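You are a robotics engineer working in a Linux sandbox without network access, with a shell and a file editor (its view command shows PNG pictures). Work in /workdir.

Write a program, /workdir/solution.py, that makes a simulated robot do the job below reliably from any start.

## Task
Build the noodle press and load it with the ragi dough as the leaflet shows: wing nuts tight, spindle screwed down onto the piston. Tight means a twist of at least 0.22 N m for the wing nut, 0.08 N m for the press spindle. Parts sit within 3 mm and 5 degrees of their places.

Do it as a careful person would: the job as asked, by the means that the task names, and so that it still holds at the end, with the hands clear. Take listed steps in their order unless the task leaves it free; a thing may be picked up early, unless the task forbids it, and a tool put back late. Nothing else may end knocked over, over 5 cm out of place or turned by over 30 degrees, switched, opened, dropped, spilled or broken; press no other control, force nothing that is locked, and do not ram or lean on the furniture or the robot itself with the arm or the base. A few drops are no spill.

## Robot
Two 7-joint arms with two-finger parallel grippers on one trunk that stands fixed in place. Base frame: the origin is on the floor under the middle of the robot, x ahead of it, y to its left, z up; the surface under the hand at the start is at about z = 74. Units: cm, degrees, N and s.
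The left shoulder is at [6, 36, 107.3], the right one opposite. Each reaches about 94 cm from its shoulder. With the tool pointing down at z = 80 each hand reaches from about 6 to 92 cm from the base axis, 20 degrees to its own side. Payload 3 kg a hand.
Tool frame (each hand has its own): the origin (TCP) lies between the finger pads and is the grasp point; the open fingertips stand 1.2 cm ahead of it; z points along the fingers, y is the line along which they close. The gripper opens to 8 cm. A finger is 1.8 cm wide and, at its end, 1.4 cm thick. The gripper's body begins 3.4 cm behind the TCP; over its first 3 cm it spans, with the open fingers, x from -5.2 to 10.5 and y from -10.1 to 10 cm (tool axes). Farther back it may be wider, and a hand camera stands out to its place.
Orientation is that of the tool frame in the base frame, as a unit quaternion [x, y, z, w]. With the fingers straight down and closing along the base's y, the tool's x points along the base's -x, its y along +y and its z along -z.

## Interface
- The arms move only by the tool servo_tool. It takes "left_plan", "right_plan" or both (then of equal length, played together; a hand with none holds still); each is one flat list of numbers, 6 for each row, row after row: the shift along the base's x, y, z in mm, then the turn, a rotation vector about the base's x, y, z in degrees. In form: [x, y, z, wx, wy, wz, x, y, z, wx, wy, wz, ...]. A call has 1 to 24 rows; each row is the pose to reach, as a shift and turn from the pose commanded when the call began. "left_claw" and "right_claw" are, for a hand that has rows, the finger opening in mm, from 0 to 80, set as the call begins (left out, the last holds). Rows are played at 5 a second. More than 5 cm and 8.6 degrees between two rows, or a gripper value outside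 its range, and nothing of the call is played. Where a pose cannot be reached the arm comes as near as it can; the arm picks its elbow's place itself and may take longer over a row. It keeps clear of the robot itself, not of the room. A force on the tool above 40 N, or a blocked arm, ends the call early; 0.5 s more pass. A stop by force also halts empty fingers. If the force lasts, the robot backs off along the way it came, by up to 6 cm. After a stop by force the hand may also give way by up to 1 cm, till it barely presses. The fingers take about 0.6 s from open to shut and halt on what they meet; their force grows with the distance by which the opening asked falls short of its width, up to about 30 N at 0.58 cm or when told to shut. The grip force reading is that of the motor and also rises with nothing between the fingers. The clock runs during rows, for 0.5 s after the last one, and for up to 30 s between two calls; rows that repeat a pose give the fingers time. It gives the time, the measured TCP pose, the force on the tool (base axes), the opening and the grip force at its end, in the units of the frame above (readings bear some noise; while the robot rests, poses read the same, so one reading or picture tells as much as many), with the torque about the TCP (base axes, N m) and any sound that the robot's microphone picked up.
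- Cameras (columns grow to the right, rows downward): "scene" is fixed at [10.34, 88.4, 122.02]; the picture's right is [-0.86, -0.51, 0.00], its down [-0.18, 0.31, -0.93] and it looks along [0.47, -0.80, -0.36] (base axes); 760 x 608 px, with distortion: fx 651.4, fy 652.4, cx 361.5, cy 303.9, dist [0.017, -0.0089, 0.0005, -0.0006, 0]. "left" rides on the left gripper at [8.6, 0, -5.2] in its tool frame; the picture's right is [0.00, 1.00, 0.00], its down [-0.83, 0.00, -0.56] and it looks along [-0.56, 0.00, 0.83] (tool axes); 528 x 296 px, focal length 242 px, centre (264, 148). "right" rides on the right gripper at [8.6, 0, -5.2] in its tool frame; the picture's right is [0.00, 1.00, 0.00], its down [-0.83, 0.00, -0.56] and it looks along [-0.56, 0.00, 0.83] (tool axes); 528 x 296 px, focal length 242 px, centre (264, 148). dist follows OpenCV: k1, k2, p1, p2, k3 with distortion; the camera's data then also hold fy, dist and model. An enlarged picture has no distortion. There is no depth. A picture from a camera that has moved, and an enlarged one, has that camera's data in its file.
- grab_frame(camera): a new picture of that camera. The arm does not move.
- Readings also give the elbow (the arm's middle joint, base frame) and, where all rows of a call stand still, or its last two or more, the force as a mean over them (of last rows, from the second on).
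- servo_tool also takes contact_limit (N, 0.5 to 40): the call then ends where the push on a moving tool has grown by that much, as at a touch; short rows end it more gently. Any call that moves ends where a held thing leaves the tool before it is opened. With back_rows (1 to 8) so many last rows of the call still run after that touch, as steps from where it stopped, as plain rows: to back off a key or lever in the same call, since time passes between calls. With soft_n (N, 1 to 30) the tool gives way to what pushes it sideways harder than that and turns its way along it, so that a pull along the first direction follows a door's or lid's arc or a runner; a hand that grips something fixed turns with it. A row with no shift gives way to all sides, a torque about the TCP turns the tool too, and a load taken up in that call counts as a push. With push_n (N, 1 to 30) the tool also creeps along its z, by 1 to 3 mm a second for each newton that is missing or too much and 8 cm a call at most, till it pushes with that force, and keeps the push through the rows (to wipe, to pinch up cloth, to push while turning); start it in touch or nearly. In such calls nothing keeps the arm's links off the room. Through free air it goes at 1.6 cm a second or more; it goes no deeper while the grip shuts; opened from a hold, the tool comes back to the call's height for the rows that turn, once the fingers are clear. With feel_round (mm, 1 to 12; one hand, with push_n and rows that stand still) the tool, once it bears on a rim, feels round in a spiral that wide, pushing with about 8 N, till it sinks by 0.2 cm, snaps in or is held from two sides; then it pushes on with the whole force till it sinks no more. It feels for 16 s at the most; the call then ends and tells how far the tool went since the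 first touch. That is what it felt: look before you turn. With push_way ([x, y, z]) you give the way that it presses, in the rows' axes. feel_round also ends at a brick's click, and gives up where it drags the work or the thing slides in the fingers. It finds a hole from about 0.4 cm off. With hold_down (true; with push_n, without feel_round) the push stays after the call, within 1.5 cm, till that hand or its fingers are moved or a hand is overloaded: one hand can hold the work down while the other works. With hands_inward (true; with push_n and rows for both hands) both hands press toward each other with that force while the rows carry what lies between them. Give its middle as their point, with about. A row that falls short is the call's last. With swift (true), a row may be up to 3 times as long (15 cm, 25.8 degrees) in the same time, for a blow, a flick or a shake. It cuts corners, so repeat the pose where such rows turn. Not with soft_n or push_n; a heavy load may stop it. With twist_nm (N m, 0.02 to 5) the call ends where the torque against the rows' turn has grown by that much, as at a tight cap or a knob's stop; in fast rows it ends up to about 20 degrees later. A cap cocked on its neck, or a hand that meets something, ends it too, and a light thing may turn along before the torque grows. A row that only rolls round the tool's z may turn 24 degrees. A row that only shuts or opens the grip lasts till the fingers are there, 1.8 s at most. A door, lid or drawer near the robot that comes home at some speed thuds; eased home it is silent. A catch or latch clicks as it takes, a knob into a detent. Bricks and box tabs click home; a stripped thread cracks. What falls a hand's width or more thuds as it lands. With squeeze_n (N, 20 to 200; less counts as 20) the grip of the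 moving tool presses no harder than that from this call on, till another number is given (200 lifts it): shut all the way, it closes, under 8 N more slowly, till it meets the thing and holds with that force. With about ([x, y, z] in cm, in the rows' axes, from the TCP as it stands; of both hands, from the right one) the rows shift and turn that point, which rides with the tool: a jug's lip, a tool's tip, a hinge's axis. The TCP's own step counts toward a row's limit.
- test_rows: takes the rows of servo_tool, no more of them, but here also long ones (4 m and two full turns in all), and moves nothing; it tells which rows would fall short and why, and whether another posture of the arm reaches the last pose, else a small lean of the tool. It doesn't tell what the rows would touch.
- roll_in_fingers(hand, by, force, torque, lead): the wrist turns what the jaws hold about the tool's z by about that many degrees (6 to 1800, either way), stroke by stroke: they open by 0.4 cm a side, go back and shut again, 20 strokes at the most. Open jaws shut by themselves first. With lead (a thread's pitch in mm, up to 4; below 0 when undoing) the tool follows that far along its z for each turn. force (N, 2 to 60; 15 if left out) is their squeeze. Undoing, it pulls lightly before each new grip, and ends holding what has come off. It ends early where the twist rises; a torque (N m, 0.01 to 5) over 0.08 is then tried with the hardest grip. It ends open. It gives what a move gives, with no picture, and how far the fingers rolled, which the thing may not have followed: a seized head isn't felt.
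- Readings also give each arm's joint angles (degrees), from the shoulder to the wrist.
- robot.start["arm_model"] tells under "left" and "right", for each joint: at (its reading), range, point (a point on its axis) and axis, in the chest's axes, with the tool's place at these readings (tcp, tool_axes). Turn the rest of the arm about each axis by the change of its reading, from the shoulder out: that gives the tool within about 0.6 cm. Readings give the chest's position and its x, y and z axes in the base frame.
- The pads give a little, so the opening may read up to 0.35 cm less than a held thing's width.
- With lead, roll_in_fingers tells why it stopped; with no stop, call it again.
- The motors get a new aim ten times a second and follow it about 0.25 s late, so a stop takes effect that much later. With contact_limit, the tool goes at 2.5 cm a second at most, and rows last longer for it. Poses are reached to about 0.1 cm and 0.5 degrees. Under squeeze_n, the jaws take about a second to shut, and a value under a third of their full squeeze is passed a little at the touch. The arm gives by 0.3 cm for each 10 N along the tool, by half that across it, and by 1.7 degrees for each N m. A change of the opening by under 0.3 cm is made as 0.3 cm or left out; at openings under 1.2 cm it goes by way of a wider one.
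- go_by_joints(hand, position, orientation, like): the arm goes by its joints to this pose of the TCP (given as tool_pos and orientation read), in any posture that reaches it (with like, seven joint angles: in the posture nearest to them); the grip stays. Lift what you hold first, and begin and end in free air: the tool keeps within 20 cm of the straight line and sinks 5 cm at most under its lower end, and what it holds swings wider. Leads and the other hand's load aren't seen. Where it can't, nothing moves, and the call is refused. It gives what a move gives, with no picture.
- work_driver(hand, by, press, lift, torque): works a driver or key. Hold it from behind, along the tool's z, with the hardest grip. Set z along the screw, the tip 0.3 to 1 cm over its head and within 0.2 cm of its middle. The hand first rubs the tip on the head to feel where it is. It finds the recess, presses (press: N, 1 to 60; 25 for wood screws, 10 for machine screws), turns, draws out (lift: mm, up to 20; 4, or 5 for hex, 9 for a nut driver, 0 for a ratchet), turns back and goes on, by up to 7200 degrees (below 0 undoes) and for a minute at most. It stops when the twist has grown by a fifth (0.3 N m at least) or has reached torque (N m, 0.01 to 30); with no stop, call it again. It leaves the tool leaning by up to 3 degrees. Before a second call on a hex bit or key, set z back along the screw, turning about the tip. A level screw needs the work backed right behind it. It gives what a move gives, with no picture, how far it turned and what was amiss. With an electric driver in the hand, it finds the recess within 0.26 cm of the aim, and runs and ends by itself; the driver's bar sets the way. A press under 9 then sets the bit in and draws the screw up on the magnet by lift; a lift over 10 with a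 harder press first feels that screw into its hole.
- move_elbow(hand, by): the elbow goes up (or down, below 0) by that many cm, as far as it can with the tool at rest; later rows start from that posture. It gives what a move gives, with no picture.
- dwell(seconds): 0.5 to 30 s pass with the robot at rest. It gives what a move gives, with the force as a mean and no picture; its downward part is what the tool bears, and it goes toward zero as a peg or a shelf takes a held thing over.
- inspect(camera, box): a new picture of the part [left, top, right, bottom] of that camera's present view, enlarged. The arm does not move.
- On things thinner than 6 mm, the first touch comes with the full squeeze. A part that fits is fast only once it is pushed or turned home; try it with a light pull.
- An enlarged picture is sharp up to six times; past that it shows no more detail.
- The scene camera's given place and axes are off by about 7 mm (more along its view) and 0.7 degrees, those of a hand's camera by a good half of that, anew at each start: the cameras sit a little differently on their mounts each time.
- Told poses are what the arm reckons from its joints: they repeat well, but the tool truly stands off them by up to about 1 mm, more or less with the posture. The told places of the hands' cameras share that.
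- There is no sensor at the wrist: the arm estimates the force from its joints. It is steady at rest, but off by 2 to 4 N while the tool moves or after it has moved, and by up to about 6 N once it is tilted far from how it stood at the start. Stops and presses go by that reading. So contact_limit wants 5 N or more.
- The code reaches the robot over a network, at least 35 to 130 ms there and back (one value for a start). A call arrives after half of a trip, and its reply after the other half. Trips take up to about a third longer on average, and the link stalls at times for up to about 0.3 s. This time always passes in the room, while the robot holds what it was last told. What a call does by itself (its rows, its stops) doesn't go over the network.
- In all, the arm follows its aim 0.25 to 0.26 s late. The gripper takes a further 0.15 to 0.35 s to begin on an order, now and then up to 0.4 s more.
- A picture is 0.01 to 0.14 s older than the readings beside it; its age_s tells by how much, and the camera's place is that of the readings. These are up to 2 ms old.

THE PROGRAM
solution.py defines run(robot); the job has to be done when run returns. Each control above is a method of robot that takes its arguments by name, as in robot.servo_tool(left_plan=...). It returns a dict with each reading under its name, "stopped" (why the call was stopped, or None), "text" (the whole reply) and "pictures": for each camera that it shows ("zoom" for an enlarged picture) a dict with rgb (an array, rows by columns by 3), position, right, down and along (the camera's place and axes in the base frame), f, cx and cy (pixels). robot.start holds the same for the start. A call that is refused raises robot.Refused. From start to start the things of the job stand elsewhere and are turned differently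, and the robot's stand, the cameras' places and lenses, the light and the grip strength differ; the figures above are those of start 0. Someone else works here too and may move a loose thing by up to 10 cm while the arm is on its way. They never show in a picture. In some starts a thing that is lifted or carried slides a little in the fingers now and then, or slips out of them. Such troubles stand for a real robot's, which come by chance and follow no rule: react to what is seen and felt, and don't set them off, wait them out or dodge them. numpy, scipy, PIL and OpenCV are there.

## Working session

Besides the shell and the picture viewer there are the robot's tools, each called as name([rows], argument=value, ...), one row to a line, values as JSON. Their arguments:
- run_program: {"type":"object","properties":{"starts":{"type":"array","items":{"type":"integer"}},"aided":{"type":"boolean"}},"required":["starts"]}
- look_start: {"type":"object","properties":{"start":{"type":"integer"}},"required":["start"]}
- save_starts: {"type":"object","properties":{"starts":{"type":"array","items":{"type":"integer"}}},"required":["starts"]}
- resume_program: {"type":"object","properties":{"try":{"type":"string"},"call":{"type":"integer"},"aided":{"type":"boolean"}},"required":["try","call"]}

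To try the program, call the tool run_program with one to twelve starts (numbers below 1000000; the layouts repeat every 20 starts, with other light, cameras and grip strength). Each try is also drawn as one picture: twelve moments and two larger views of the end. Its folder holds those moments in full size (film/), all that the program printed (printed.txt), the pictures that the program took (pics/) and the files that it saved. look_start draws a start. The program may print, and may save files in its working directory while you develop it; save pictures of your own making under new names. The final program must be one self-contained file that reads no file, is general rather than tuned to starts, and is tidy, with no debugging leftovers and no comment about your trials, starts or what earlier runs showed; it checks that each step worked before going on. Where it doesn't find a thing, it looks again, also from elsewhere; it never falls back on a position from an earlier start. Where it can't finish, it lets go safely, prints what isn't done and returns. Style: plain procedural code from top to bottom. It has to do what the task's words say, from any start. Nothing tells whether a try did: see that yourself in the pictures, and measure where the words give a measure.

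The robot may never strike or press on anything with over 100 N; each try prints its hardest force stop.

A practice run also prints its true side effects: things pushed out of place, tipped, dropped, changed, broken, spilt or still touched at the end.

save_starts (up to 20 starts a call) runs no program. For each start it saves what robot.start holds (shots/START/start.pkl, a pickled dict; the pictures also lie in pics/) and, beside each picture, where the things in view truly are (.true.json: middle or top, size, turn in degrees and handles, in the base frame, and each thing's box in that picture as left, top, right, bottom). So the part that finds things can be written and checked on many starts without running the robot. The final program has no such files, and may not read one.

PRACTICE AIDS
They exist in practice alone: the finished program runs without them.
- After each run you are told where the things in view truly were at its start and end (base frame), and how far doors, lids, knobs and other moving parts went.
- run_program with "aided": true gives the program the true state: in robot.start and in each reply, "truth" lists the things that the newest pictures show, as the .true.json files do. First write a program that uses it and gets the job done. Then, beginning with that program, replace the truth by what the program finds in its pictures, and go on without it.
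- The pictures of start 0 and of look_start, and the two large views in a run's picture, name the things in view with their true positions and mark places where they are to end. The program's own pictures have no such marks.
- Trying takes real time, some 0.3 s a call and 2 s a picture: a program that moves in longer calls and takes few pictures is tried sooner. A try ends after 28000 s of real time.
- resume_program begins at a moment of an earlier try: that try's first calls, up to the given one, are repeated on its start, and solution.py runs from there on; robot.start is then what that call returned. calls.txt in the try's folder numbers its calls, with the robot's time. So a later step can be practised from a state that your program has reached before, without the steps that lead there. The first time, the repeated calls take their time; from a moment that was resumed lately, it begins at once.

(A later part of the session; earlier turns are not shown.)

```bash
cd /workdir && ls -R runs/002_start0 | head -50; cat runs/002_start0/printed.txt | head -30 | cut -c1-3000; cat runs/002_start0/calls.txt
```

```text
runs/002_start0:
calls.txt
film
film.png
leaf_left.png
leaf_left0.png
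leaf_left1.png
leaf_scene.png
pics
printed.txt
solution.py

runs/002_start0/film:
00_0s.png
01_0s.png
02_0s.png
03_5s.png
04_5s.png
05_5s.png
06_5s.png
07_5s.png
08_5s.png
09_5s.png
10_5s.png
11_5s.png

runs/002_start0/pics:
000_left.json
000_left.png
000_right.json
000_right.png
000_scene.json
000_scene.png
002_zoom.json
002_zoom.png
004_left.json
004_left.png
006_zoom.json
006_zoom.png
007_zoom.json
007_zoom.png
[{'name': 'press base', 'centre': [61.5, 4.6, 82.0], 'size': [17.6, 17.6, 15.9], 'yaw': -84.0, 'tilt': 0, 'foot_top_z': [74.0, 89.9]}, {'name': 'steel noodle dish', 'centre': [54.7, 21.5, 75.2], 'size': [10.0, 9.8, 2.4], 'yaw': -91.0, 'tilt': 0, 'foot_top_z': [74.0, 76.4]}, {'name': 'barrel cradle', 'centre': [71.0, 23.2, 75.8], 'size': [14.4, 12.8, 0.8], 'yaw': -90.0, 'tilt': 0, 'foot_top_z': [75.4, 76.2]}, {'name': 'head plate', 'centre': [83.1, 43.0, 75.0], 'size': [14.4, 12.8, 2.0], 'yaw': -24.0, 'tilt': 0, 'foot_top_z': [74.0, 76.0]}, {'name': 'press barrel', 'centre': [46.3, -35.6, 77.0], 'size': [6.5, 6.2, 6.0], 'yaw': 74.0, 'tilt': 0, 'foot_top_z': [74.0, 80.0]}, {'name': 'noodle die', 'centre': [57.8, -36.4, 74.6], 'size': [4.7, 4.6, 1.2], 'yaw': 49.0, 'tilt': 0, 'foot_top_z': [74.0, 75.2]}, {'name': 'ragi dough', 'centre': [50.9, -19.5, 75.9], 'size': [3.9, 3.9, 3.1], 'yaw': -99.0, 'tilt': 0, 'foot_top_z': [74.4, 77.5]}, {'name': 'brass piston', 'centre': [60.9, -17.4, 75.6], 'size': [4.7, 4.7, 3.2], 'yaw': -152.0, 'tilt': 0, 'foot_top_z': [74.0, 77.2]}, {'name': 'black press leg', 'centre': [77.7, -21.4, 76.7], 'size': [2.3, 2.2, 5.5], 'yaw': 113.0, 'tilt': 0, 'foot_top_z': [74.0, 79.5]}, {'name': 'steel press sleeve', 'centre': [75.3, 12.4, 77.1], 'size': [1.8, 1.7, 6.2], 'yaw': 64.0, 'tilt': 0, 'foot_top_z': [74.0, 80.2]}, {'name': 'black press leg',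 'centre': [42.7, -24.5, 76.7], 'size': [2.3, 2.2, 5.5], 'yaw': 101.0, 'tilt': 0, 'foot_top_z': [74.0, 79.5]}, {'name': 'steel press sleeve', 'centre': [47.0, -2.2, 77.1], 'size': [1.8, 1.7, 6.2], 'yaw': 84.0, 'tilt': 0, 'foot_top_z': [74.0, 80.2]}, {'name': 'black press leg', 'centre': [78.0, -39.8, 76.7], 'size': [2.3, 2.2, 5.5], 'yaw': 31.0, 'tilt': 0, 'foot_top_z': [74.0, 79.5]}, {'name': 'steel press sleeve', 'centre': [61.2, -25.5, 77.1], 'size': [1.8, 1.7, 6.2], 'yaw': 66.0, 'tilt': 0, 'foot_top_z': [74.0, 80.2]}, {'name': 'wing nut', 'centre': [76.9, -28.2, 74.9], 'size': [4.1, 1.7, 2.1], 'yaw': 93.0, 'tilt': 90, 'foot_top_z': [74.0, 75.7]}, {'name': 'wing nut', 'centre': [47.0, 3.8, 74.9], 'size': [4.1, 1.7, 2.1], 'yaw': -50.0, 'tilt': 90, 'foot_top_z': [74.0, 75.7]}]
clock: 1.6
left_tool_pos: [55.38, 19.12, 113.7]
left_orientation: [0.001, 1.0, -0.001, 0.002]
left_ft_force: [-0.4, 1.5, 1.2]
left_wrist_torque: [-0.12, -0.18, 0.14]
left_finger_gap: 7.99
left_finger_force: 0.0
left_joint angles: [14.9, -7.0, 3.8, 116.9, 0.5, 69.9, 18.4]
left_elbow: [10.0, 34.4, 139.71]
right_tool_pos: [46.28, -30.15, 106.85]
right_orientation: [-0.001, 1.0, 0.001, 0.0]
right_ft_force: [0.9, 0.6, 1.1]
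right_wrist_torque: [-0.01, 0.1, -0.03]
right_finger_gap: 7.99
right_finger_force: 0.1
right_joint angles: [3.3, -24.5, 4.6, 144.2, 2.3, 60.2, 6.2]
right_elbow: [0.29, -35.71, 139.49]
left joints allow a turn about the tool's z of: [230.0, -100.0]
chest position: [0.06, -0.01, 107.3]
chest axes: [[1.0, 0.0, -0.0004], [0.0, 1.0, 0.0001], [0.0004, -0.0001, 1.0]]
dict_keys(['stopped', 'text', 'clock', 'left_tool_pos', 'left_orientation', 'left_ft_force', 'left_wrist_torque', 'left_finger_gap', 'left_finger_force', 'left_joint angles', 'left_elbow', 'right_tool_pos', 'right_orientation', 'right_ft_force', 'right_wrist_torque', 'right_finger_gap', 'right_finger_force', 'right_joint angles', 'right_elbow', "left joints allow a turn about the tool's z of", 'chest position', 'chest axes', 'truth', 'pictures'])
dict_keys([])
2.97 times; it has an f, cx and cy of its own
leaf_scene {'position': array([ 10.34,  88.4 , 122.02]), 'right': array([-0.8616, -0.5076,  0.    ]), 'down': array([-0.1843,  0.3129, -0.9317]), 'along': array([ 0.4729, -0.8028, -0.3632]), 'f': 1931.5, 'cx': 813.0, 'cy': 470.1, 'age_s': 0.084, 'rgb': (607, 760, 3)}
clock: 5.0
left_tool_pos: [55.36, -0.84, 105.74]
left_orientation: [-0.001, 0.849, 0.0, 0.529]
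left_ft_force: [3.6, 0.5, 1.3]
left_wrist_torque: [-0.23, -0.01, -0.2]
1 1.6 s servo_tool
2 1.7 s inspect
3 5.0 s servo_tool
4 5.0 s grab_frame
5 5.1 s inspect
6 5.2 s inspect
```

View /workdir/runs/002_start0/film.png

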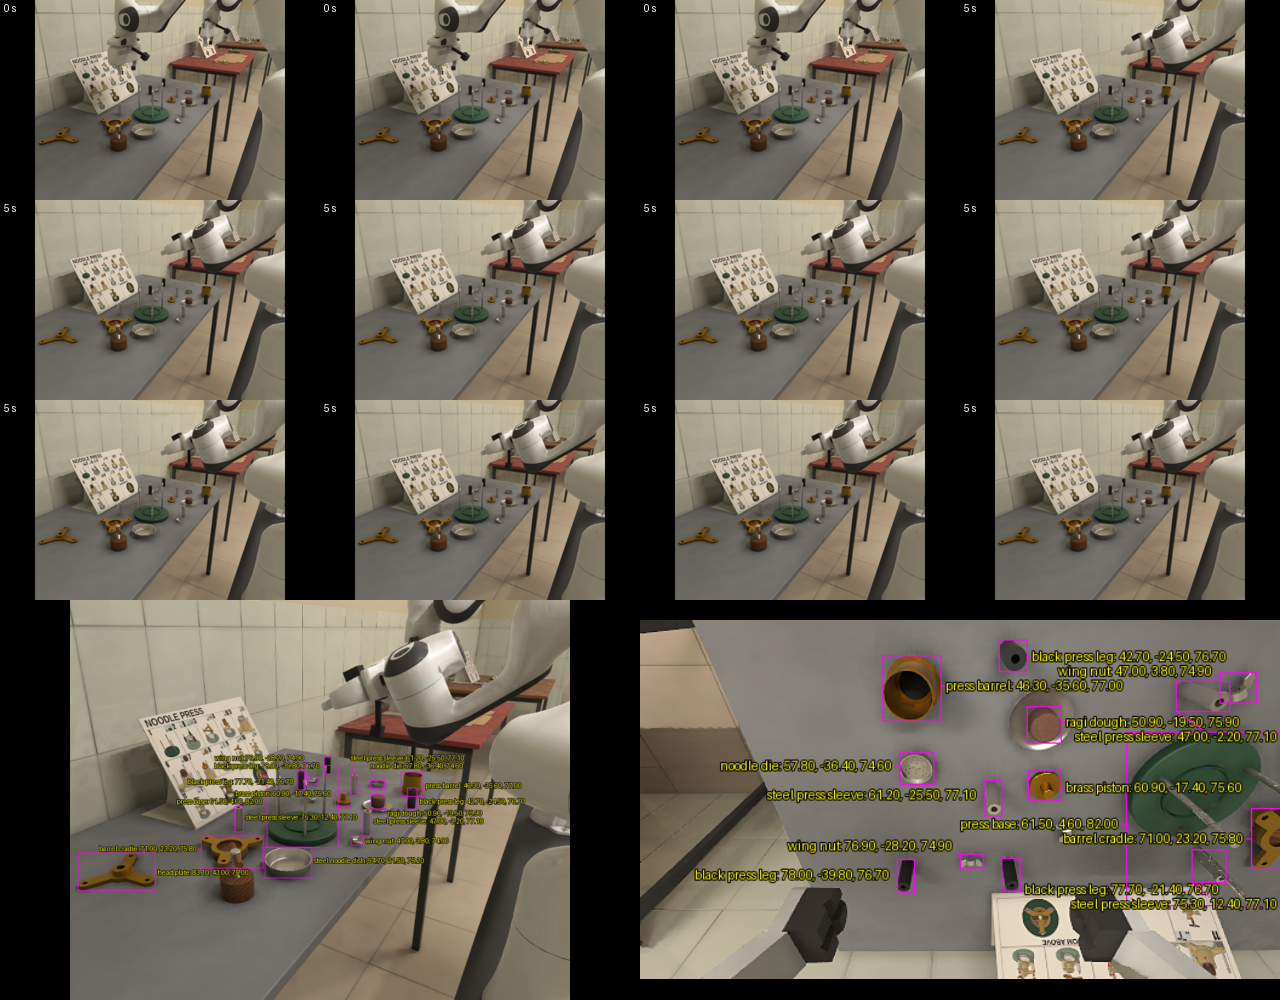

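```bash
cd /workdir && cat > solution.py <<'E'
import numpy as np, cv2, pickle
from scipy.spatial.transform import Rotation as R
def save(n,p):
    cv2.imwrite(n+'.png',p['rgb'][:,:,::-1]); print(n,{k:(v if k!='rgb' else v.shape) for k,v in p.items()})
def run(robot):
    r=robot.servo_tool(left_plan=sum([[0,-20*i,10*i,0,-3*i,0] for i in range(1,7)],[]))
    r=robot.grab_frame(camera='left')
    save('leaf_left',r['pictures']['left'])
    for i in range(4):
      for j in range(4):
        b=[110+i*80,j*45,110+i*80+88,j*45+50]
        b=[100+i*88,20+j*50,100+(i+1)*88,20+(j+1)*50]
        r=robot.inspect(camera='left',box=b)
        save('leaf_left%d%d'%(i,j),r['pictures']['zoom'])
E
```

```text
(no output)
```

run_program(starts=[0])

```text
start 0: the program ran to its end; ended at 4 s after 18 calls; force stops 0; side effects: none; picture: runs/003_start0/film.png
truly, at the start (base frame, cm): press base middle [61.5, 4.6, 82.0], turned -84.0 degrees; steel noodle dish middle [54.7, 21.5, 75.2], turned -91.0 degrees; barrel cradle middle [71.0, 23.2, 75.8], turned -90.0 degrees; head plate middle [83.1, 43.0, 75.0], turned -24.0 degrees; press barrel middle [46.3, -35.6, 77.0], turned 74.0 degrees; noodle die middle [57.8, -36.4, 74.6], turned 49.0 degrees; ragi dough middle [50.9, -19.5, 75.9], turned -99.0 degrees; brass piston middle [60.9, -17.4, 75.6], turned -152.0 degrees; black press leg middle [77.7, -21.4, 76.7], turned 113.0 degrees; steel press sleeve middle [75.3, 12.4, 77.1], turned 64.0 degrees; black press leg middle [42.7, -24.5, 76.7], turned 101.0 degrees; steel press sleeve middle [47.0, -2.2, 77.1], turned 84.0 degrees; black press leg middle [78.0, -39.8, 76.7], turned 31.0 degrees; steel press sleeve middle [61.2, -25.5, 77.1],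 turned 66.0 degrees; wing nut middle [76.9, -28.2, 74.9], turned 93.0 degrees; wing nut middle [47.0, 3.8, 74.9], turned -50.0 degrees
truly, at the end (base frame, cm): press base middle [61.5, 4.6, 82.0], turned -84.0 degrees; steel noodle dish middle [54.7, 21.5, 75.2], turned -91.0 degrees; barrel cradle middle [71.0, 23.2, 75.8], turned -90.0 degrees; head plate middle [83.1, 43.0, 75.0], turned -24.0 degrees; press barrel middle [46.3, -35.6, 77.0], turned 74.0 degrees; noodle die middle [57.8, -36.4, 74.6], turned 49.0 degrees; ragi dough middle [50.9, -19.5, 75.9], turned -99.0 degrees; brass piston middle [60.9, -17.4, 75.6], turned -152.0 degrees; black press leg middle [77.7, -21.4, 76.7], turned 113.0 degrees; steel press sleeve middle [75.3, 12.4, 77.1], turned 64.0 degrees; black press leg middle [42.7, -24.5, 76.7], turned 101.0 degrees; steel press sleeve middle [47.0, -2.2, 77.1], turned 84.0 degrees; black press leg middle [78.0, -39.8, 76.7], turned 31.0 degrees; steel press sleeve middle [61.2, -25.5, 77.1], turned 66.0 degrees; wing nut middle [76.9, -28.2, 74.9], turned 93.0 degrees; wing nut middle [47.0, 3.8, 74.9], turned -50.0 degrees
': (296, 528, 3)}
leaf_left13 {'position': array([ 58.03,   2.2 , 107.14]), 'right': array([ 0.004 ,  1.    , -0.0038]), 'down': array([6.131e-01, 5.000e-04, 7.901e-01]), 'along': array([ 0.79  , -0.0055, -0.6131]), 'f': 1432.2, 'cx': 453.4, 'cy': -130.2, 'age_s': 0.018, 'rgb': (296, 528, 3)}
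leaf_left20 {'position': array([ 58.03,   2.2 , 107.14]), 'right': array([ 0.004 ,  1.    , -0.0038]), 'down': array([6.131e-01, 5.000e-04, 7.901e-01]), 'along': array([ 0.79  , -0.0055, -0.6131]), 'f': 1432.2, 'cx': -67.5, 'cy': 757.8, 'age_s': 0.042, 'rgb': (296, 528, 3)}
leaf_left21 {'position': array([ 58.03,   2.2 , 107.14]), 'right': array([ 0.0041,  1.    , -0.0038]), 'down': array([6.131e-01, 5.000e-04, 7.901e-01]), 'along': array([ 0.79  , -0.0055, -0.6131]), 'f': 1432.2, 'cx': -67.5, 'cy': 461.8, 'age_s': 0.031, 'rgb': (296, 528, 3)}
leaf_left22 {'position': array([ 58.03,   2.2 , 107.14]), 'right': array([ 0.0041,  1.    , -0.0038]), 'down': array([6.131e-01, 5.000e-04, 7.900e-01]), 'along': array([ 0.79  , -0.0056, -0.6131]), 'f': 1432.2, 'cx': -67.5, 'cy': 165.8, 'age_s': 0.021, 'rgb': (296, 528, 3)}
leaf_left23 {'position': array([ 58.03,   2.2 , 107.14]), 'right': array([ 0.0041,  1.    , -0.0038]), 'down': array([6.131e-01, 5.000e-04, 7.900e-01]), 'along': array([ 0.79  , -0.0056, -0.6131]), 'f': 1432.2, 'cx': -67.5, 'cy': -130.2, 'age_s': 0.031, 'rgb': (296, 528, 3)}
leaf_left30 {'position': array([ 58.03,   2.2 , 107.14]), 'right': array([ 0.0041,  1.    , -0.0038]), 'down': array([6.131e-01, 5.000e-04, 7.900e-01]), 'along': array([ 0.79  , -0.0056, -0.6131]), 'f': 1432.2, 'cx': -588.5, 'cy': 757.8, 'age_s': 0.021, 'rgb': (296, 528, 3)}
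leaf_left31 {'position': array([ 58.03,   2.2 , 107.14]), 'right': array([ 0.0041,  1.    , -0.0038]), 'down': array([6.131e-01, 5.000e-04, 7.900e-01]), 'along': array([ 0.79  , -0.0055, -0.6131]), 'f': 1432.2, 'cx': -588.5, 'cy': 461.8, 'age_s': 0.021, 'rgb': (296, 528, 3)}
leaf_left32 {'position': array([ 58.03,   2.2 , 107.14]), 'right': array([ 0.0041,  1.    , -0.0038]), 'down': array([6.131e-01, 5.000e-04, 7.900e-01]), 'along': array([ 0.79  , -0.0055, -0.6131]), 'f': 1432.2, 'cx': -588.5, 'cy': 165.8, 'age_s': 0.044, 'rgb': (296, 528, 3)}
leaf_left33 {'position': array([ 58.03,   2.2 , 107.14]), 'right': array([ 0.0041,  1.    , -0.0037]), 'down': array([6.131e-01, 4.000e-04, 7.900e-01]), 'along': array([ 0.79  , -0.0055, -0.6131]), 'f': 1432.2, 'cx': -588.5, 'cy': -130.2, 'age_s': 0.034, 'rgb': (296, 528, 3)}
```

```bash
cd /workdir/runs/003_start0 && python3 -c "
import cv2,numpy as np
im=np.vstack([np.hstack([cv2.imread(f'leaf_left{i}{j}.png') for i in range(4)]) for j in range(4)])
print(im.shape)
cv2.imwrite('/tmp/leaf.png',im[::-1,::-1])
"
```

```text
(1184, 2112, 3)
```

View /tmp/leaf.png

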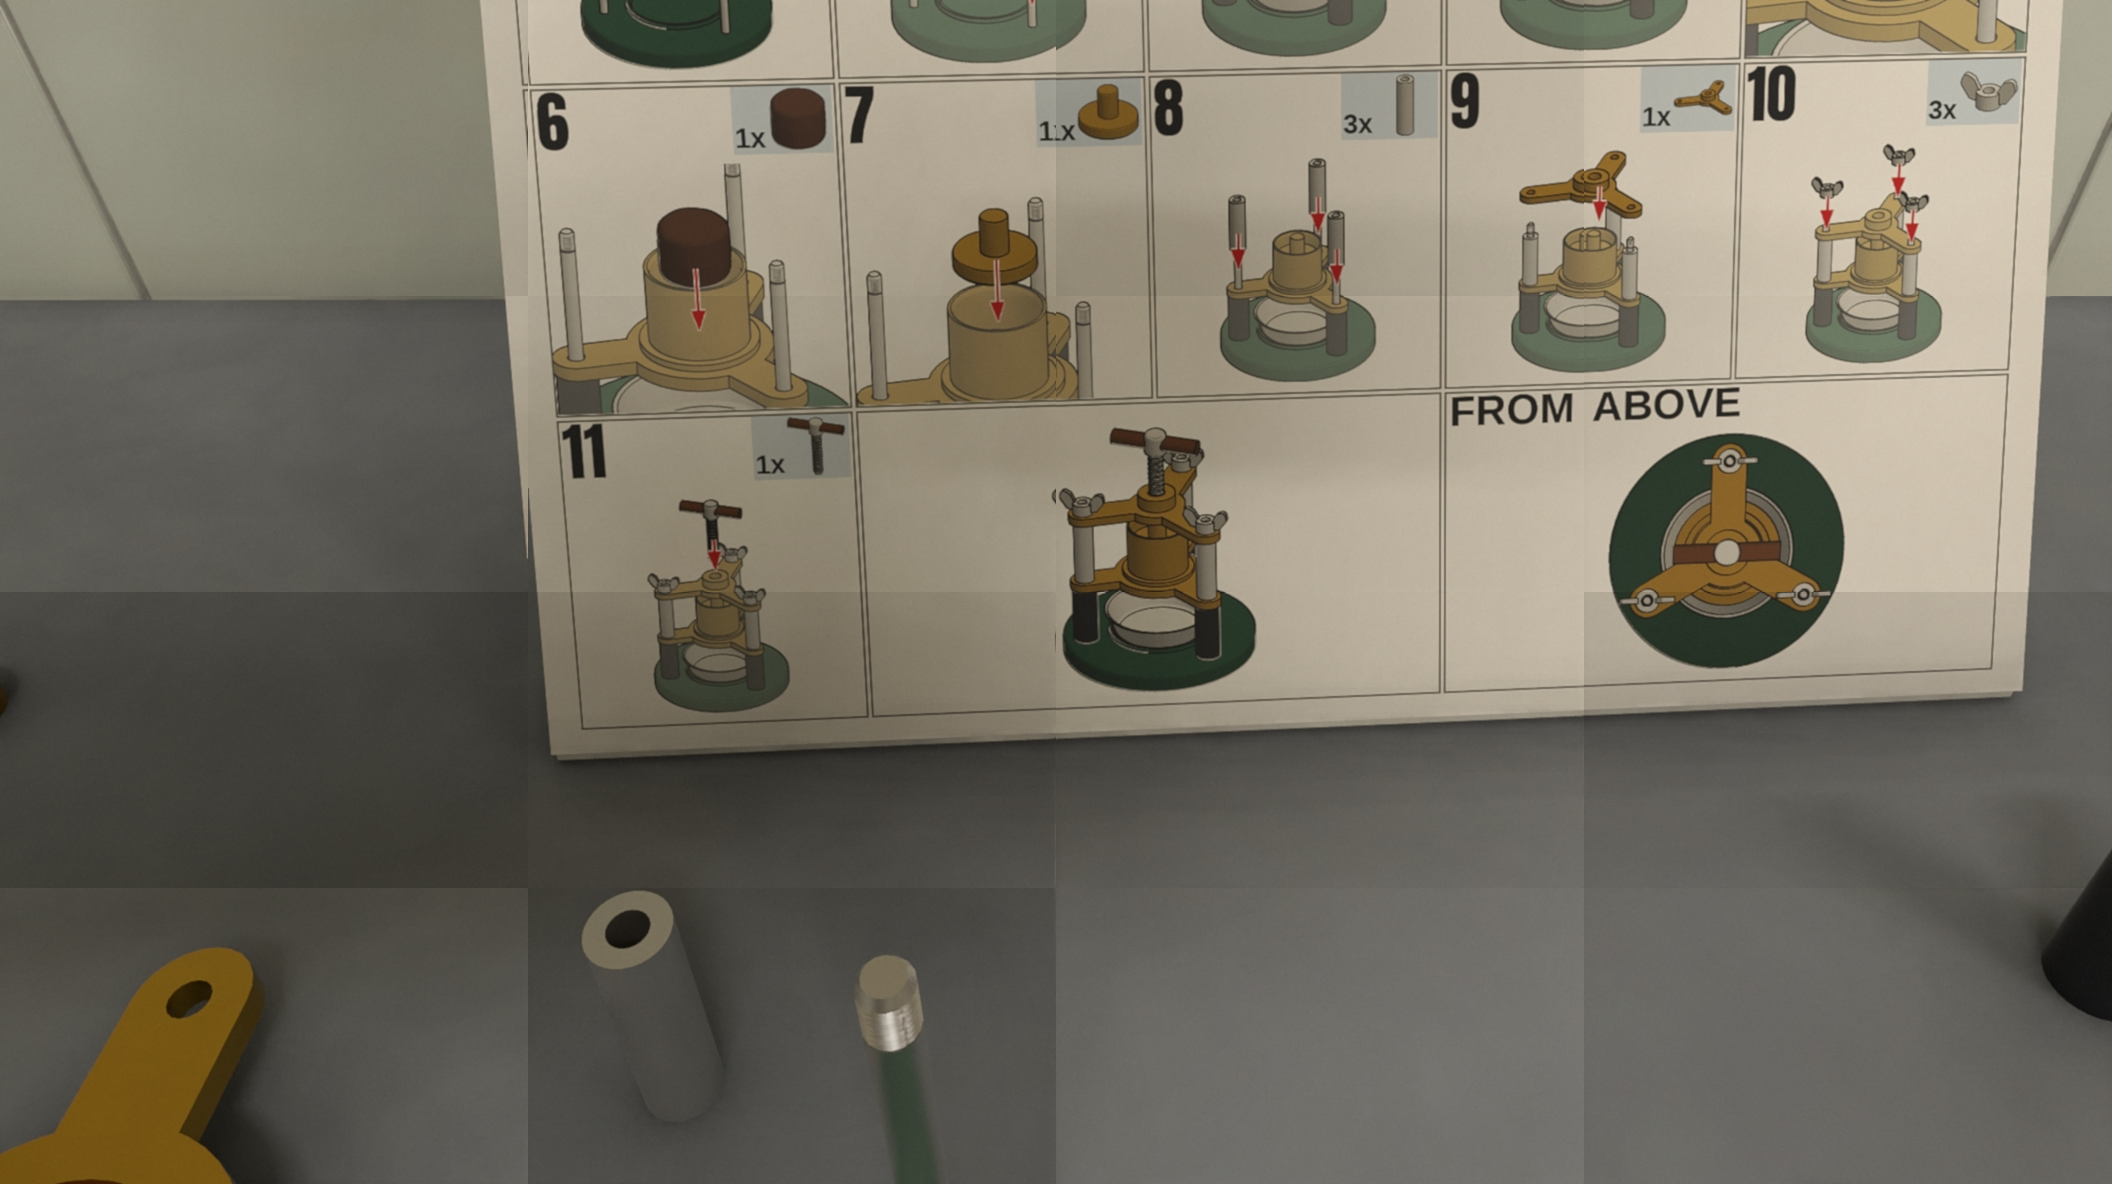

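```bash
cd /workdir && cat > solution.py <<'E'
import numpy as np, cv2, pickle
from scipy.spatial.transform import Rotation as R
def save(n,p):
    cv2.imwrite(n+'.png',p['rgb'][:,:,::-1])
def run(robot):
    r=robot.servo_tool(left_plan=sum([[0,-20*i,10*i,0,-6*i,0] for i in range(1,7)],[]))
    r=robot.grab_frame(camera='left')
    save('leaf_left',r['pictures']['left'])
    for i in range(3):
      for j in range(2):
        b=[120+i*88,110+j*50,120+(i+1)*88,110+(j+1)*50]
        r=robot.inspect(camera='left',box=b)
        save('leaf_left%d%d'%(i,j),r['pictures']['zoom'])
    for k,b in enumerate([[190,350,320,470],[290,240,420,390],[410,250,540,380],[340,230,440,320]]):
        r=robot.inspect(camera='scene',box=b)
        save('sc%d'%k,r['pictures']['zoom'])
E
```

```text
(no output)
```

run_program(starts=[0], aided=true)

```text
start 0: the program ran to its end; ended at 3 s after 12 calls; force stops 0; side effects: none; picture: runs/004_start0/film.png
truly, at the start (base frame, cm): press base middle [61.5, 4.6, 82.0], turned -84.0 degrees; steel noodle dish middle [54.7, 21.5, 75.2], turned -91.0 degrees; barrel cradle middle [71.0, 23.2, 75.8], turned -90.0 degrees; head plate middle [83.1, 43.0, 75.0], turned -24.0 degrees; press barrel middle [46.3, -35.6, 77.0], turned 74.0 degrees; noodle die middle [57.8, -36.4, 74.6], turned 49.0 degrees; ragi dough middle [50.9, -19.5, 75.9], turned -99.0 degrees; brass piston middle [60.9, -17.4, 75.6], turned -152.0 degrees; black press leg middle [77.7, -21.4, 76.7], turned 113.0 degrees; steel press sleeve middle [75.3, 12.4, 77.1], turned 64.0 degrees; black press leg middle [42.7, -24.5, 76.7], turned 101.0 degrees; steel press sleeve middle [47.0, -2.2, 77.1], turned 84.0 degrees; black press leg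 middle [78.0, -39.8, 76.7], turned 31.0 degrees; steel press sleeve middle [61.2, -25.5, 77.1], turned 66.0 degrees; wing nut middle [76.9, -28.2, 74.9], turned 93.0 degrees; wing nut middle [47.0, 3.8, 74.9], turned -50.0 degrees
truly, at the end (base frame, cm): press base middle [61.5, 4.6, 82.0], turned -84.0 degrees; steel noodle dish middle [54.7, 21.5, 75.2], turned -91.0 degrees; barrel cradle middle [71.0, 23.2, 75.8], turned -90.0 degrees; head plate middle [83.1, 43.0, 75.0], turned -24.0 degrees; press barrel middle [46.3, -35.6, 77.0], turned 74.0 degrees; noodle die middle [57.8, -36.4, 74.6], turned 49.0 degrees; ragi dough middle [50.9, -19.5, 75.9], turned -99.0 degrees; brass piston middle [60.9, -17.4, 75.6], turned -152.0 degrees; black press leg middle [77.7, -21.4, 76.7], turned 113.0 degrees; steel press sleeve middle [75.3, 12.4, 77.1], turned 64.0 degrees; black press leg middle [42.7, -24.5, 76.7], turned 101.0 degrees; steel press sleeve middle [47.0, -2.2, 77.1], turned 84.0 degrees; black press leg middle [78.0, -39.8, 76.7], turned 31.0 degrees; steel press sleeve middle [61.2, -25.5, 77.1], turned 66.0 degrees; wing nut middle [76.9, -28.2, 74.9], turned 93.0 degrees; wing nut middle [47.0, 3.8, 74.9], turned -50.0 degrees
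```

```bash
cd /workdir/runs/004_start0 && python3 -c "
import cv2,numpy as np
im=np.vstack([np.hstack([cv2.imread(f'leaf_left{i}{j}.png') for i in range(3)]) for j in range(2)])
print(im.shape)
cv2.imwrite('/tmp/leaf.png',im[::-1,::-1])
ims=[cv2.resize(cv2.imread(f'sc{k}.png'),(760,608)) for k in range(4)]
cv2.imwrite('/tmp/sc.png',np.vstack([np.hstack(ims[:2]),np.hstack(ims[2:])]))
"
```

```text
(592, 1584, 3)
```

View /tmp/leaf.png

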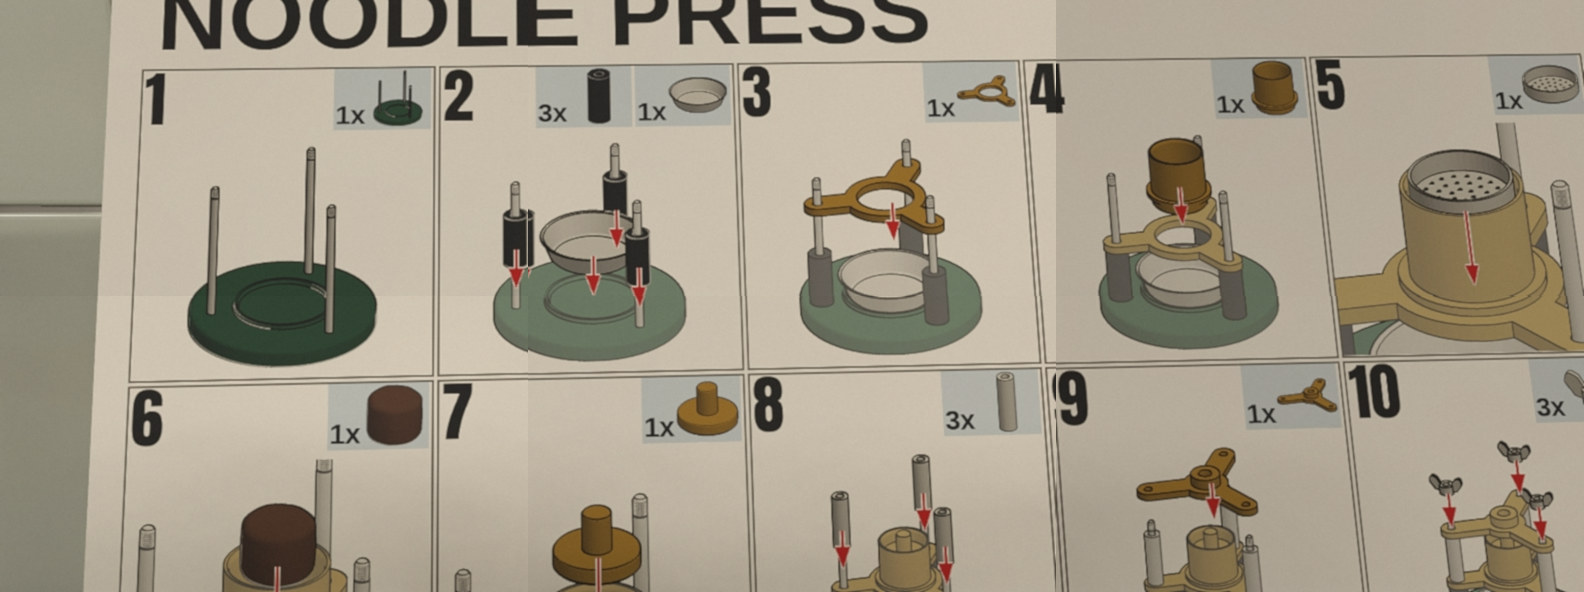

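View /tmp/sc.png

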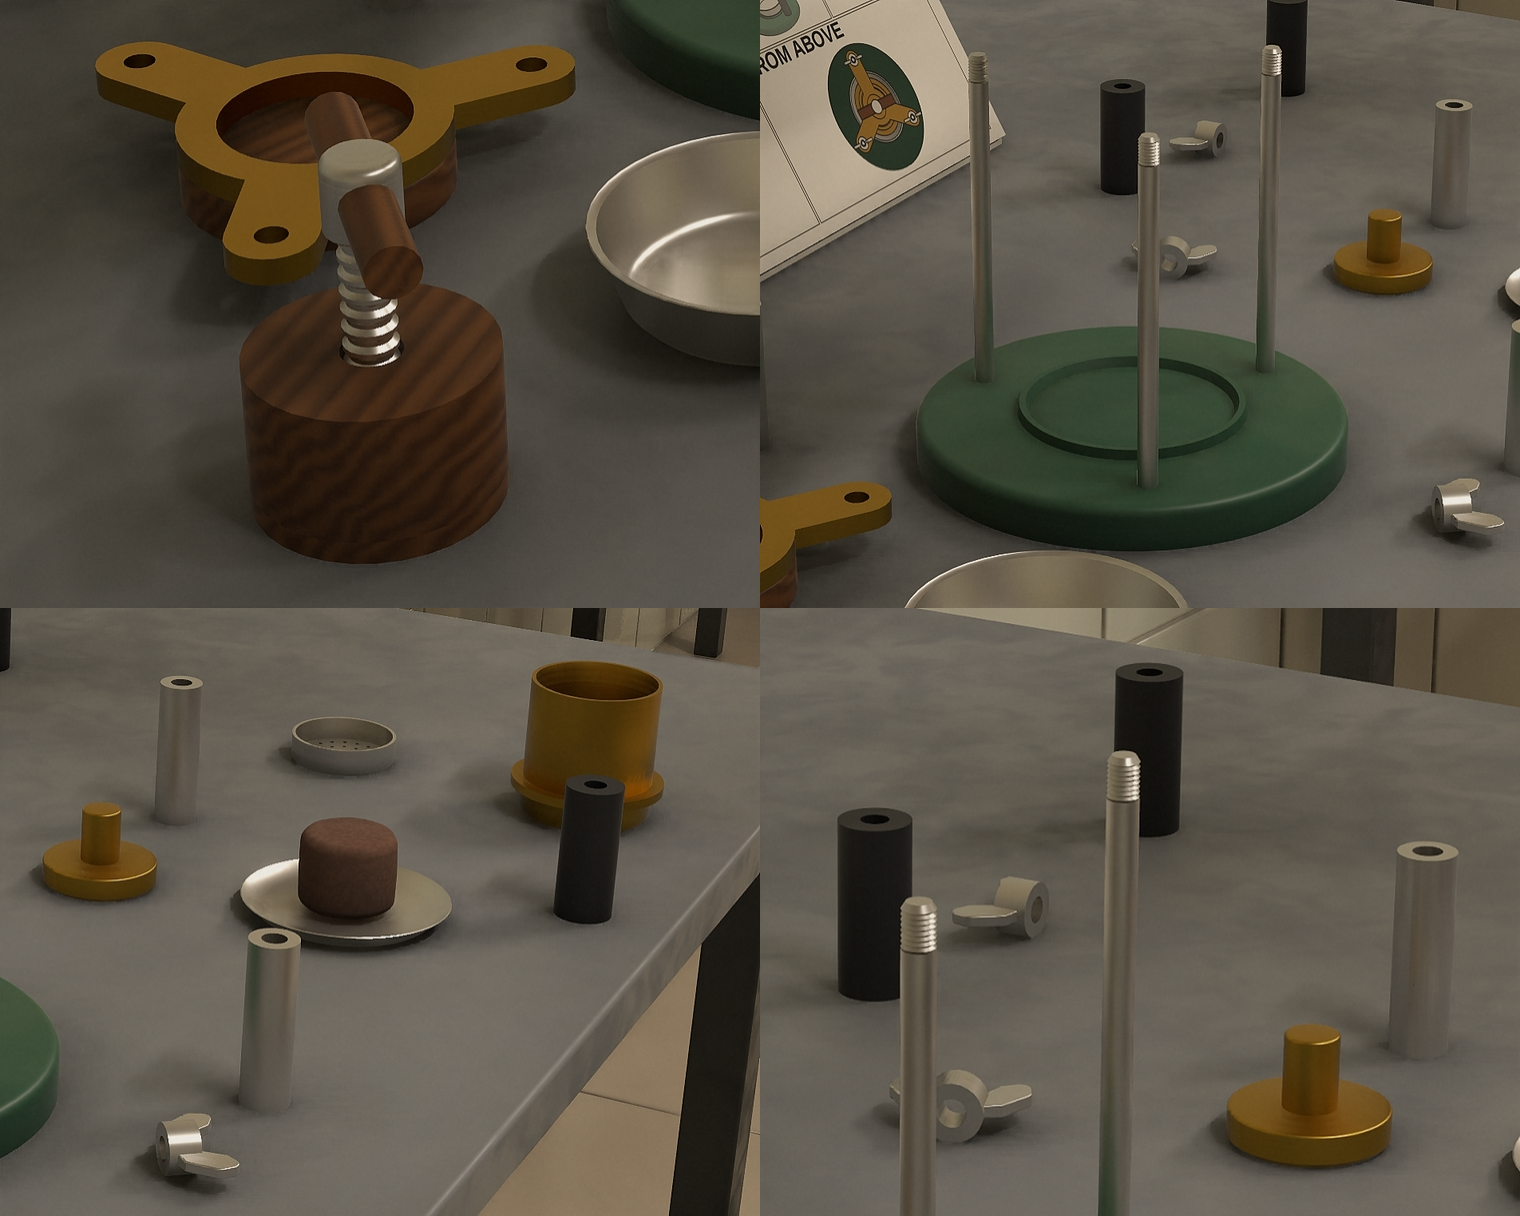

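```bash
cd /workdir && cat > lay.py <<'E'
import json,pickle,numpy as np,cv2
tiles=[]
for s in range(20):
    d=json.load(open(f'shots/{s}/pics/000_scene.true.json'))['things']
    st=pickle.load(open(f'shots/{s}/start.pkl','rb'))
    im=np.full((330,450,3),255,np.uint8)
    P=lambda x,y:(int(225-(y-10)*3),int(330-x*3))
    for t in d:
        c=t['centre'];r=max(t['size'][:2])/2
        col={'press base':(0,150,0),'steel noodle dish':(150,150,150),'barrel cradle':(0,160,220),'head plate':(0,100,220),'press barrel':(0,200,250),'noodle die':(200,100,100),'ragi dough':(40,40,140),'brass piston':(0,200,200),'black press leg':(0,0,0),'steel press sleeve':(255,0,0),'wing nut':(255,0,255)}[t['name']]
        cv2.circle(im,P(*c[:2]),int(r*3),col,1 if r>4 else -1)
    for h in('left','right'):
        cv2.drawMarker(im,P(*st[h+'_tool_pos'][:2]),(0,0,255),cv2.MARKER_CROSS,8)
    cv2.circle(im,P(6,36),8,(0,0,0),1);cv2.circle(im,P(6,-36),8,(0,0,0),1)
    cv2.putText(im,str(s),(5,20),0,0.7,(0,0,0))
    cv2.rectangle(im,(0,0),(449,329),(0,0,0))
    tiles.append(im)
    b=d[0]
    print(s,b['centre'],b['yaw'],b['size'],b['foot_top_z'],'cr',d[2]['centre'],d[2]['yaw'],'hp',d[3]['centre'],d[3]['yaw'],[ (t['tilt'],t['foot_top_z']) for t in d if t['name']=='wing nut' or t['tilt']!=0],st['left_tool_pos'],st['right_tool_pos'],st['chest position'],round(st['pictures']['left']['f']),round(st['pictures']['right']['f']),round(st['pictures']['scene']['f']),np.round(st['pictures']['scene']['position']))
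cv2.imwrite('/tmp/lay.png',np.vstack([np.hstack(tiles[i*4:i*4+4]) for i in range(5)]))
E
python3 lay.py; cat runs/004_start0/calls.txt; ls runs/004_start0/pics
```

```text
0 [61.5, 4.6, 82.0] -84.0 [17.6, 17.6, 15.9] [74.0, 89.9] cr [71.0, 23.2, 75.8] -90.0 hp [83.1, 43.0, 75.0] -24.0 [(90, [74.0, 75.7]), (90, [74.0, 75.7])] [67.84, 14.17, 98.77] [46.24, -30.14, 106.88] [0.02, 0.0, 107.3] 242 242 651 [ 10.  88. 122.]
1 [58.3, 9.6, 82.0] -90.0 [17.6, 17.6, 15.9] [74.0, 89.9] cr [68.1, 28.3, 75.8] -99.0 hp [79.6, 46.1, 75.0] 2.0 [(90, [74.0, 75.7]), (90, [74.0, 75.7])] [63.69, 26.42, 102.04] [49.24, -22.76, 102.4] [-0.01, -0.0, 107.31] 242 242 825 [  0.  82. 131.]
2 [52.3, 19.8, 82.0] -90.0 [17.6, 17.6, 15.9] [74.0, 89.9] cr [56.8, 39.6, 75.8] -76.0 hp [61.9, 59.7, 75.0] -46.0 [(90, [74.0, 75.7]), (90, [74.0, 75.7])] [60.1, 29.26, 101.61] [53.64, -22.88, 106.79] [0.0, -0.02, 107.3] 242 242 753 [  1.  97. 120.]
3 [46.2, 8.8, 82.0] -89.0 [17.6, 17.6, 15.9] [74.0, 89.9] cr [56.0, 31.5, 75.8] -80.0 hp [68.0, 50.1, 75.0] 26.0 [(90, [74.0, 75.7]), (90, [74.0, 75.7])] [57.29, 24.05, 100.02] [48.91, -29.96, 99.96] [0.01, -0.0, 107.3] 242 242 844 [ -8. 135. 118.]
4 [48.0, 25.0, 82.0] -90.0 [17.6, 17.6, 15.9] [74.0, 89.9] cr [54.7, 43.6, 75.8] -84.0 hp [58.4, 61.8, 75.0] -173.0 [(90, [74.0, 75.7]), (90, [74.0, 75.7])] [52.33, 23.88, 105.8] [51.94, -15.31, 103.2] [-0.02, 0.01, 107.31] 242 242 738 [ 26. 110. 118.]
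5 [47.2, 9.7, 82.0] -91.0 [17.6, 17.6, 15.9] [74.0, 89.9] cr [52.6, 30.0, 75.8] -79.0 hp [57.3, 52.4, 75.0] 55.0 [(90, [74.0, 75.7]), (90, [74.0, 75.7])] [52.34, 11.48, 103.3] [55.51, -29.0, 106.05] [0.01, -0.01, 107.29] 242 242 677 [ 13.  95. 129.]
6 [46.5, 19.6, 82.0] -90.0 [17.6, 17.6, 15.9] [74.0, 89.9] cr [52.3, 43.6, 75.8] -82.0 hp [49.9, 64.7, 75.0] 69.0 [(90, [74.0, 75.7]), (90, [74.0, 75.7])] [50.29, 28.69, 98.96] [61.35, -12.9, 105.82] [0.0, -0.02, 107.31] 242 242 743 [ 24. -63. 129.]
7 [65.6, 15.7, 82.0] -91.0 [17.6, 17.6, 15.9] [74.0, 89.9] cr [72.5, 33.6, 75.8] -89.0 hp [80.0, 53.3, 75.0] -100.0 [(90, [74.0, 75.7]), (90, [74.0, 75.7])] [52.24, 23.48, 108.41] [50.7, -14.96, 100.16] [-0.0, 0.01, 107.31] 242 242 701 [ 54. -75. 113.]
8 [67.3, 14.2, 82.0] 179.0 [17.6, 17.6, 15.9] [74.0, 89.9] cr [69.0, 38.0, 75.8] -78.0 hp [55.0, 61.5, 75.0] 12.0 [(90, [74.0, 75.7]), (90, [74.0, 75.7])] [64.81, 13.5, 99.17] [57.56, -38.47, 104.27] [0.01, 0.01, 107.32] 242 242 844 [  8. 132. 145.]
9 [46.1, 7.4, 82.0] -100.0 [17.6, 17.6, 15.9] [74.0, 89.9] cr [52.2, 27.0, 75.8] -86.0 hp [52.5, 56.3, 75.0] 72.0 [(90, [74.0, 75.7]), (90, [74.0, 75.7])] [55.47, 18.54, 98.53] [49.31, -21.38, 99.61] [0.0, 0.0, 107.3] 242 242 844 [   8. -110.  121.]
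10 [61.1, 4.9, 82.0] -90.0 [17.6, 17.6, 15.9] [74.0, 89.9] cr [65.2, 24.0, 75.8] -98.0 hp [65.6, 43.1, 75.0] -21.0 [(90, [74.0, 75.7]), (90, [74.0, 75.7])] [49.2, 20.01, 106.85] [55.93, -25.46, 101.5] [-0.02, -0.0, 107.3] 242 242 702 [ 29. -83. 110.]
11 [63.0, 25.0, 82.0] -90.0 [17.6, 17.6, 15.9] [74.0, 89.9] cr [72.2, 43.9, 75.8] -99.0 hp [74.3, 61.3, 75.0] 4.0 [(90, [74.0, 75.7]), (90, [74.0, 75.7])] [56.03, 31.69, 99.45] [66.18, -15.48, 101.5] [0.01, -0.01, 107.31] 242 242 781 [ 42. 112. 110.]
12 [47.0, 16.3, 82.0] 80.0 [17.6, 17.6, 15.9] [74.0, 89.9] cr [59.0, 39.5, 75.8] -58.0 hp [62.6, 63.0, 75.0] 31.0 [(90, [74.0, 75.7]), (90, [74.0, 75.7])] [49.3, 16.15, 108.57] [49.06, -30.04, 108.97] [0.01, 0.01, 107.29] 242 242 826 [ 29. -73. 113.]
13 [56.3, 16.1, 82.0] -90.0 [17.6, 17.6, 15.9] [74.0, 89.9] cr [67.2, 36.9, 75.8] -94.0 hp [61.3, 62.2, 75.0] -53.0 [(90, [74.0, 75.7]), (90, [74.0, 75.7])] [55.11, 28.57, 101.69] [50.2, -22.51, 105.3] [0.01, 0.02, 107.29] 242 242 672 [ 17. -77. 114.]
14 [59.3, 1.4, 82.0] -90.0 [17.6, 17.6, 15.9] [74.0, 89.9] cr [64.4, 23.4, 75.8] -59.0 hp [64.3, 44.1, 75.0] -109.0 [(90, [74.0, 75.7]), (90, [74.0, 75.7])] [48.2, 5.38, 103.42] [42.84, -28.48, 108.01] [0.02, -0.0, 107.3] 242 242 844 [   9. -107.  141.]
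15 [53.4, 19.5, 82.0] -92.0 [17.6, 17.6, 15.9] [74.0, 89.9] cr [59.8, 38.4, 75.8] -86.0 hp [66.7, 60.4, 75.0] -61.0 [(90, [74.0, 75.7]), (90, [74.0, 75.7])] [45.57, 24.07, 104.19] [50.14, -19.05, 103.51] [0.0, 0.0, 107.31] 242 242 773 [ 32. -72. 119.]
16 [52.6, 18.3, 82.0] -90.0 [17.6, 17.6, 15.9] [74.0, 89.9] cr [60.5, 36.9, 75.8] -97.0 hp [74.8, 58.7, 75.0] 114.0 [(90, [74.0, 75.7]), (90, [74.0, 75.7])] [47.09, 32.47, 104.36] [60.97, -14.06, 98.46] [0.0, -0.0, 107.31] 242 242 683 [ 14. -66. 117.]
17 [59.9, 14.4, 82.0] -87.0 [17.6, 17.6, 15.9] [74.0, 89.9] cr [65.5, 34.7, 75.8] -69.0 hp [72.1, 63.5, 75.0] 75.0 [(90, [74.0, 75.7]), (90, [74.0, 75.7])] [59.53, 21.67, 108.96] [45.34, -24.33, 107.25] [0.0, -0.02, 107.29] 242 242 597 [ 22. -75. 111.]
18 [48.7, 8.5, 82.0] -90.0 [17.6, 17.6, 15.9] [74.0, 89.9] cr [59.3, 29.5, 75.8] -93.0 hp [76.8, 50.6, 75.0] -27.0 [(90, [74.0, 75.7]), (90, [74.0, 75.7])] [58.73, 13.39, 102.73] [60.22, -33.71, 104.8] [0.0, 0.01, 107.28] 242 242 633 [ 30. -78. 126.]
19 [53.0, 10.0, 82.0] -90.0 [17.6, 17.6, 15.9] [74.0, 89.9] cr [61.7, 30.4, 75.8] -69.0 hp [70.8, 51.3, 75.0] -18.0 [(90, [74.0, 75.7]), (90, [74.0, 75.7])] [60.05, 20.9, 100.14] [47.66, -20.32, 102.8] [0.02, -0.0, 107.3] 242 242 844 [  29. -113.  144.]
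1 1.8 s servo_tool
2 1.9 s grab_frame
3 1.9 s inspect
4 2.0 s inspect
5 2.1 s inspect
6 2.2 s inspect
7 2.3 s inspect
8 2.7 s inspect
9 2.8 s inspect
10 2.9 s inspect
11 3.0 s inspect
12 3.1 s inspect
000_left.json
000_left.png
000_right.json
000_right.png
000_scene.json
000_scene.png
002_left.json
002_left.png
003_zoom.json
003_zoom.png
004_zoom.json
004_zoom.png
005_zoom.json
005_zoom.png
006_zoom.json
006_zoom.png
007_zoom.json
007_zoom.png
008_zoom.json
008_zoom.png
009_zoom.json
009_zoom.png
010_zoom.json
010_zoom.png
011_zoom.json
011_zoom.png
012_zoom.json
012_zoom.png
```

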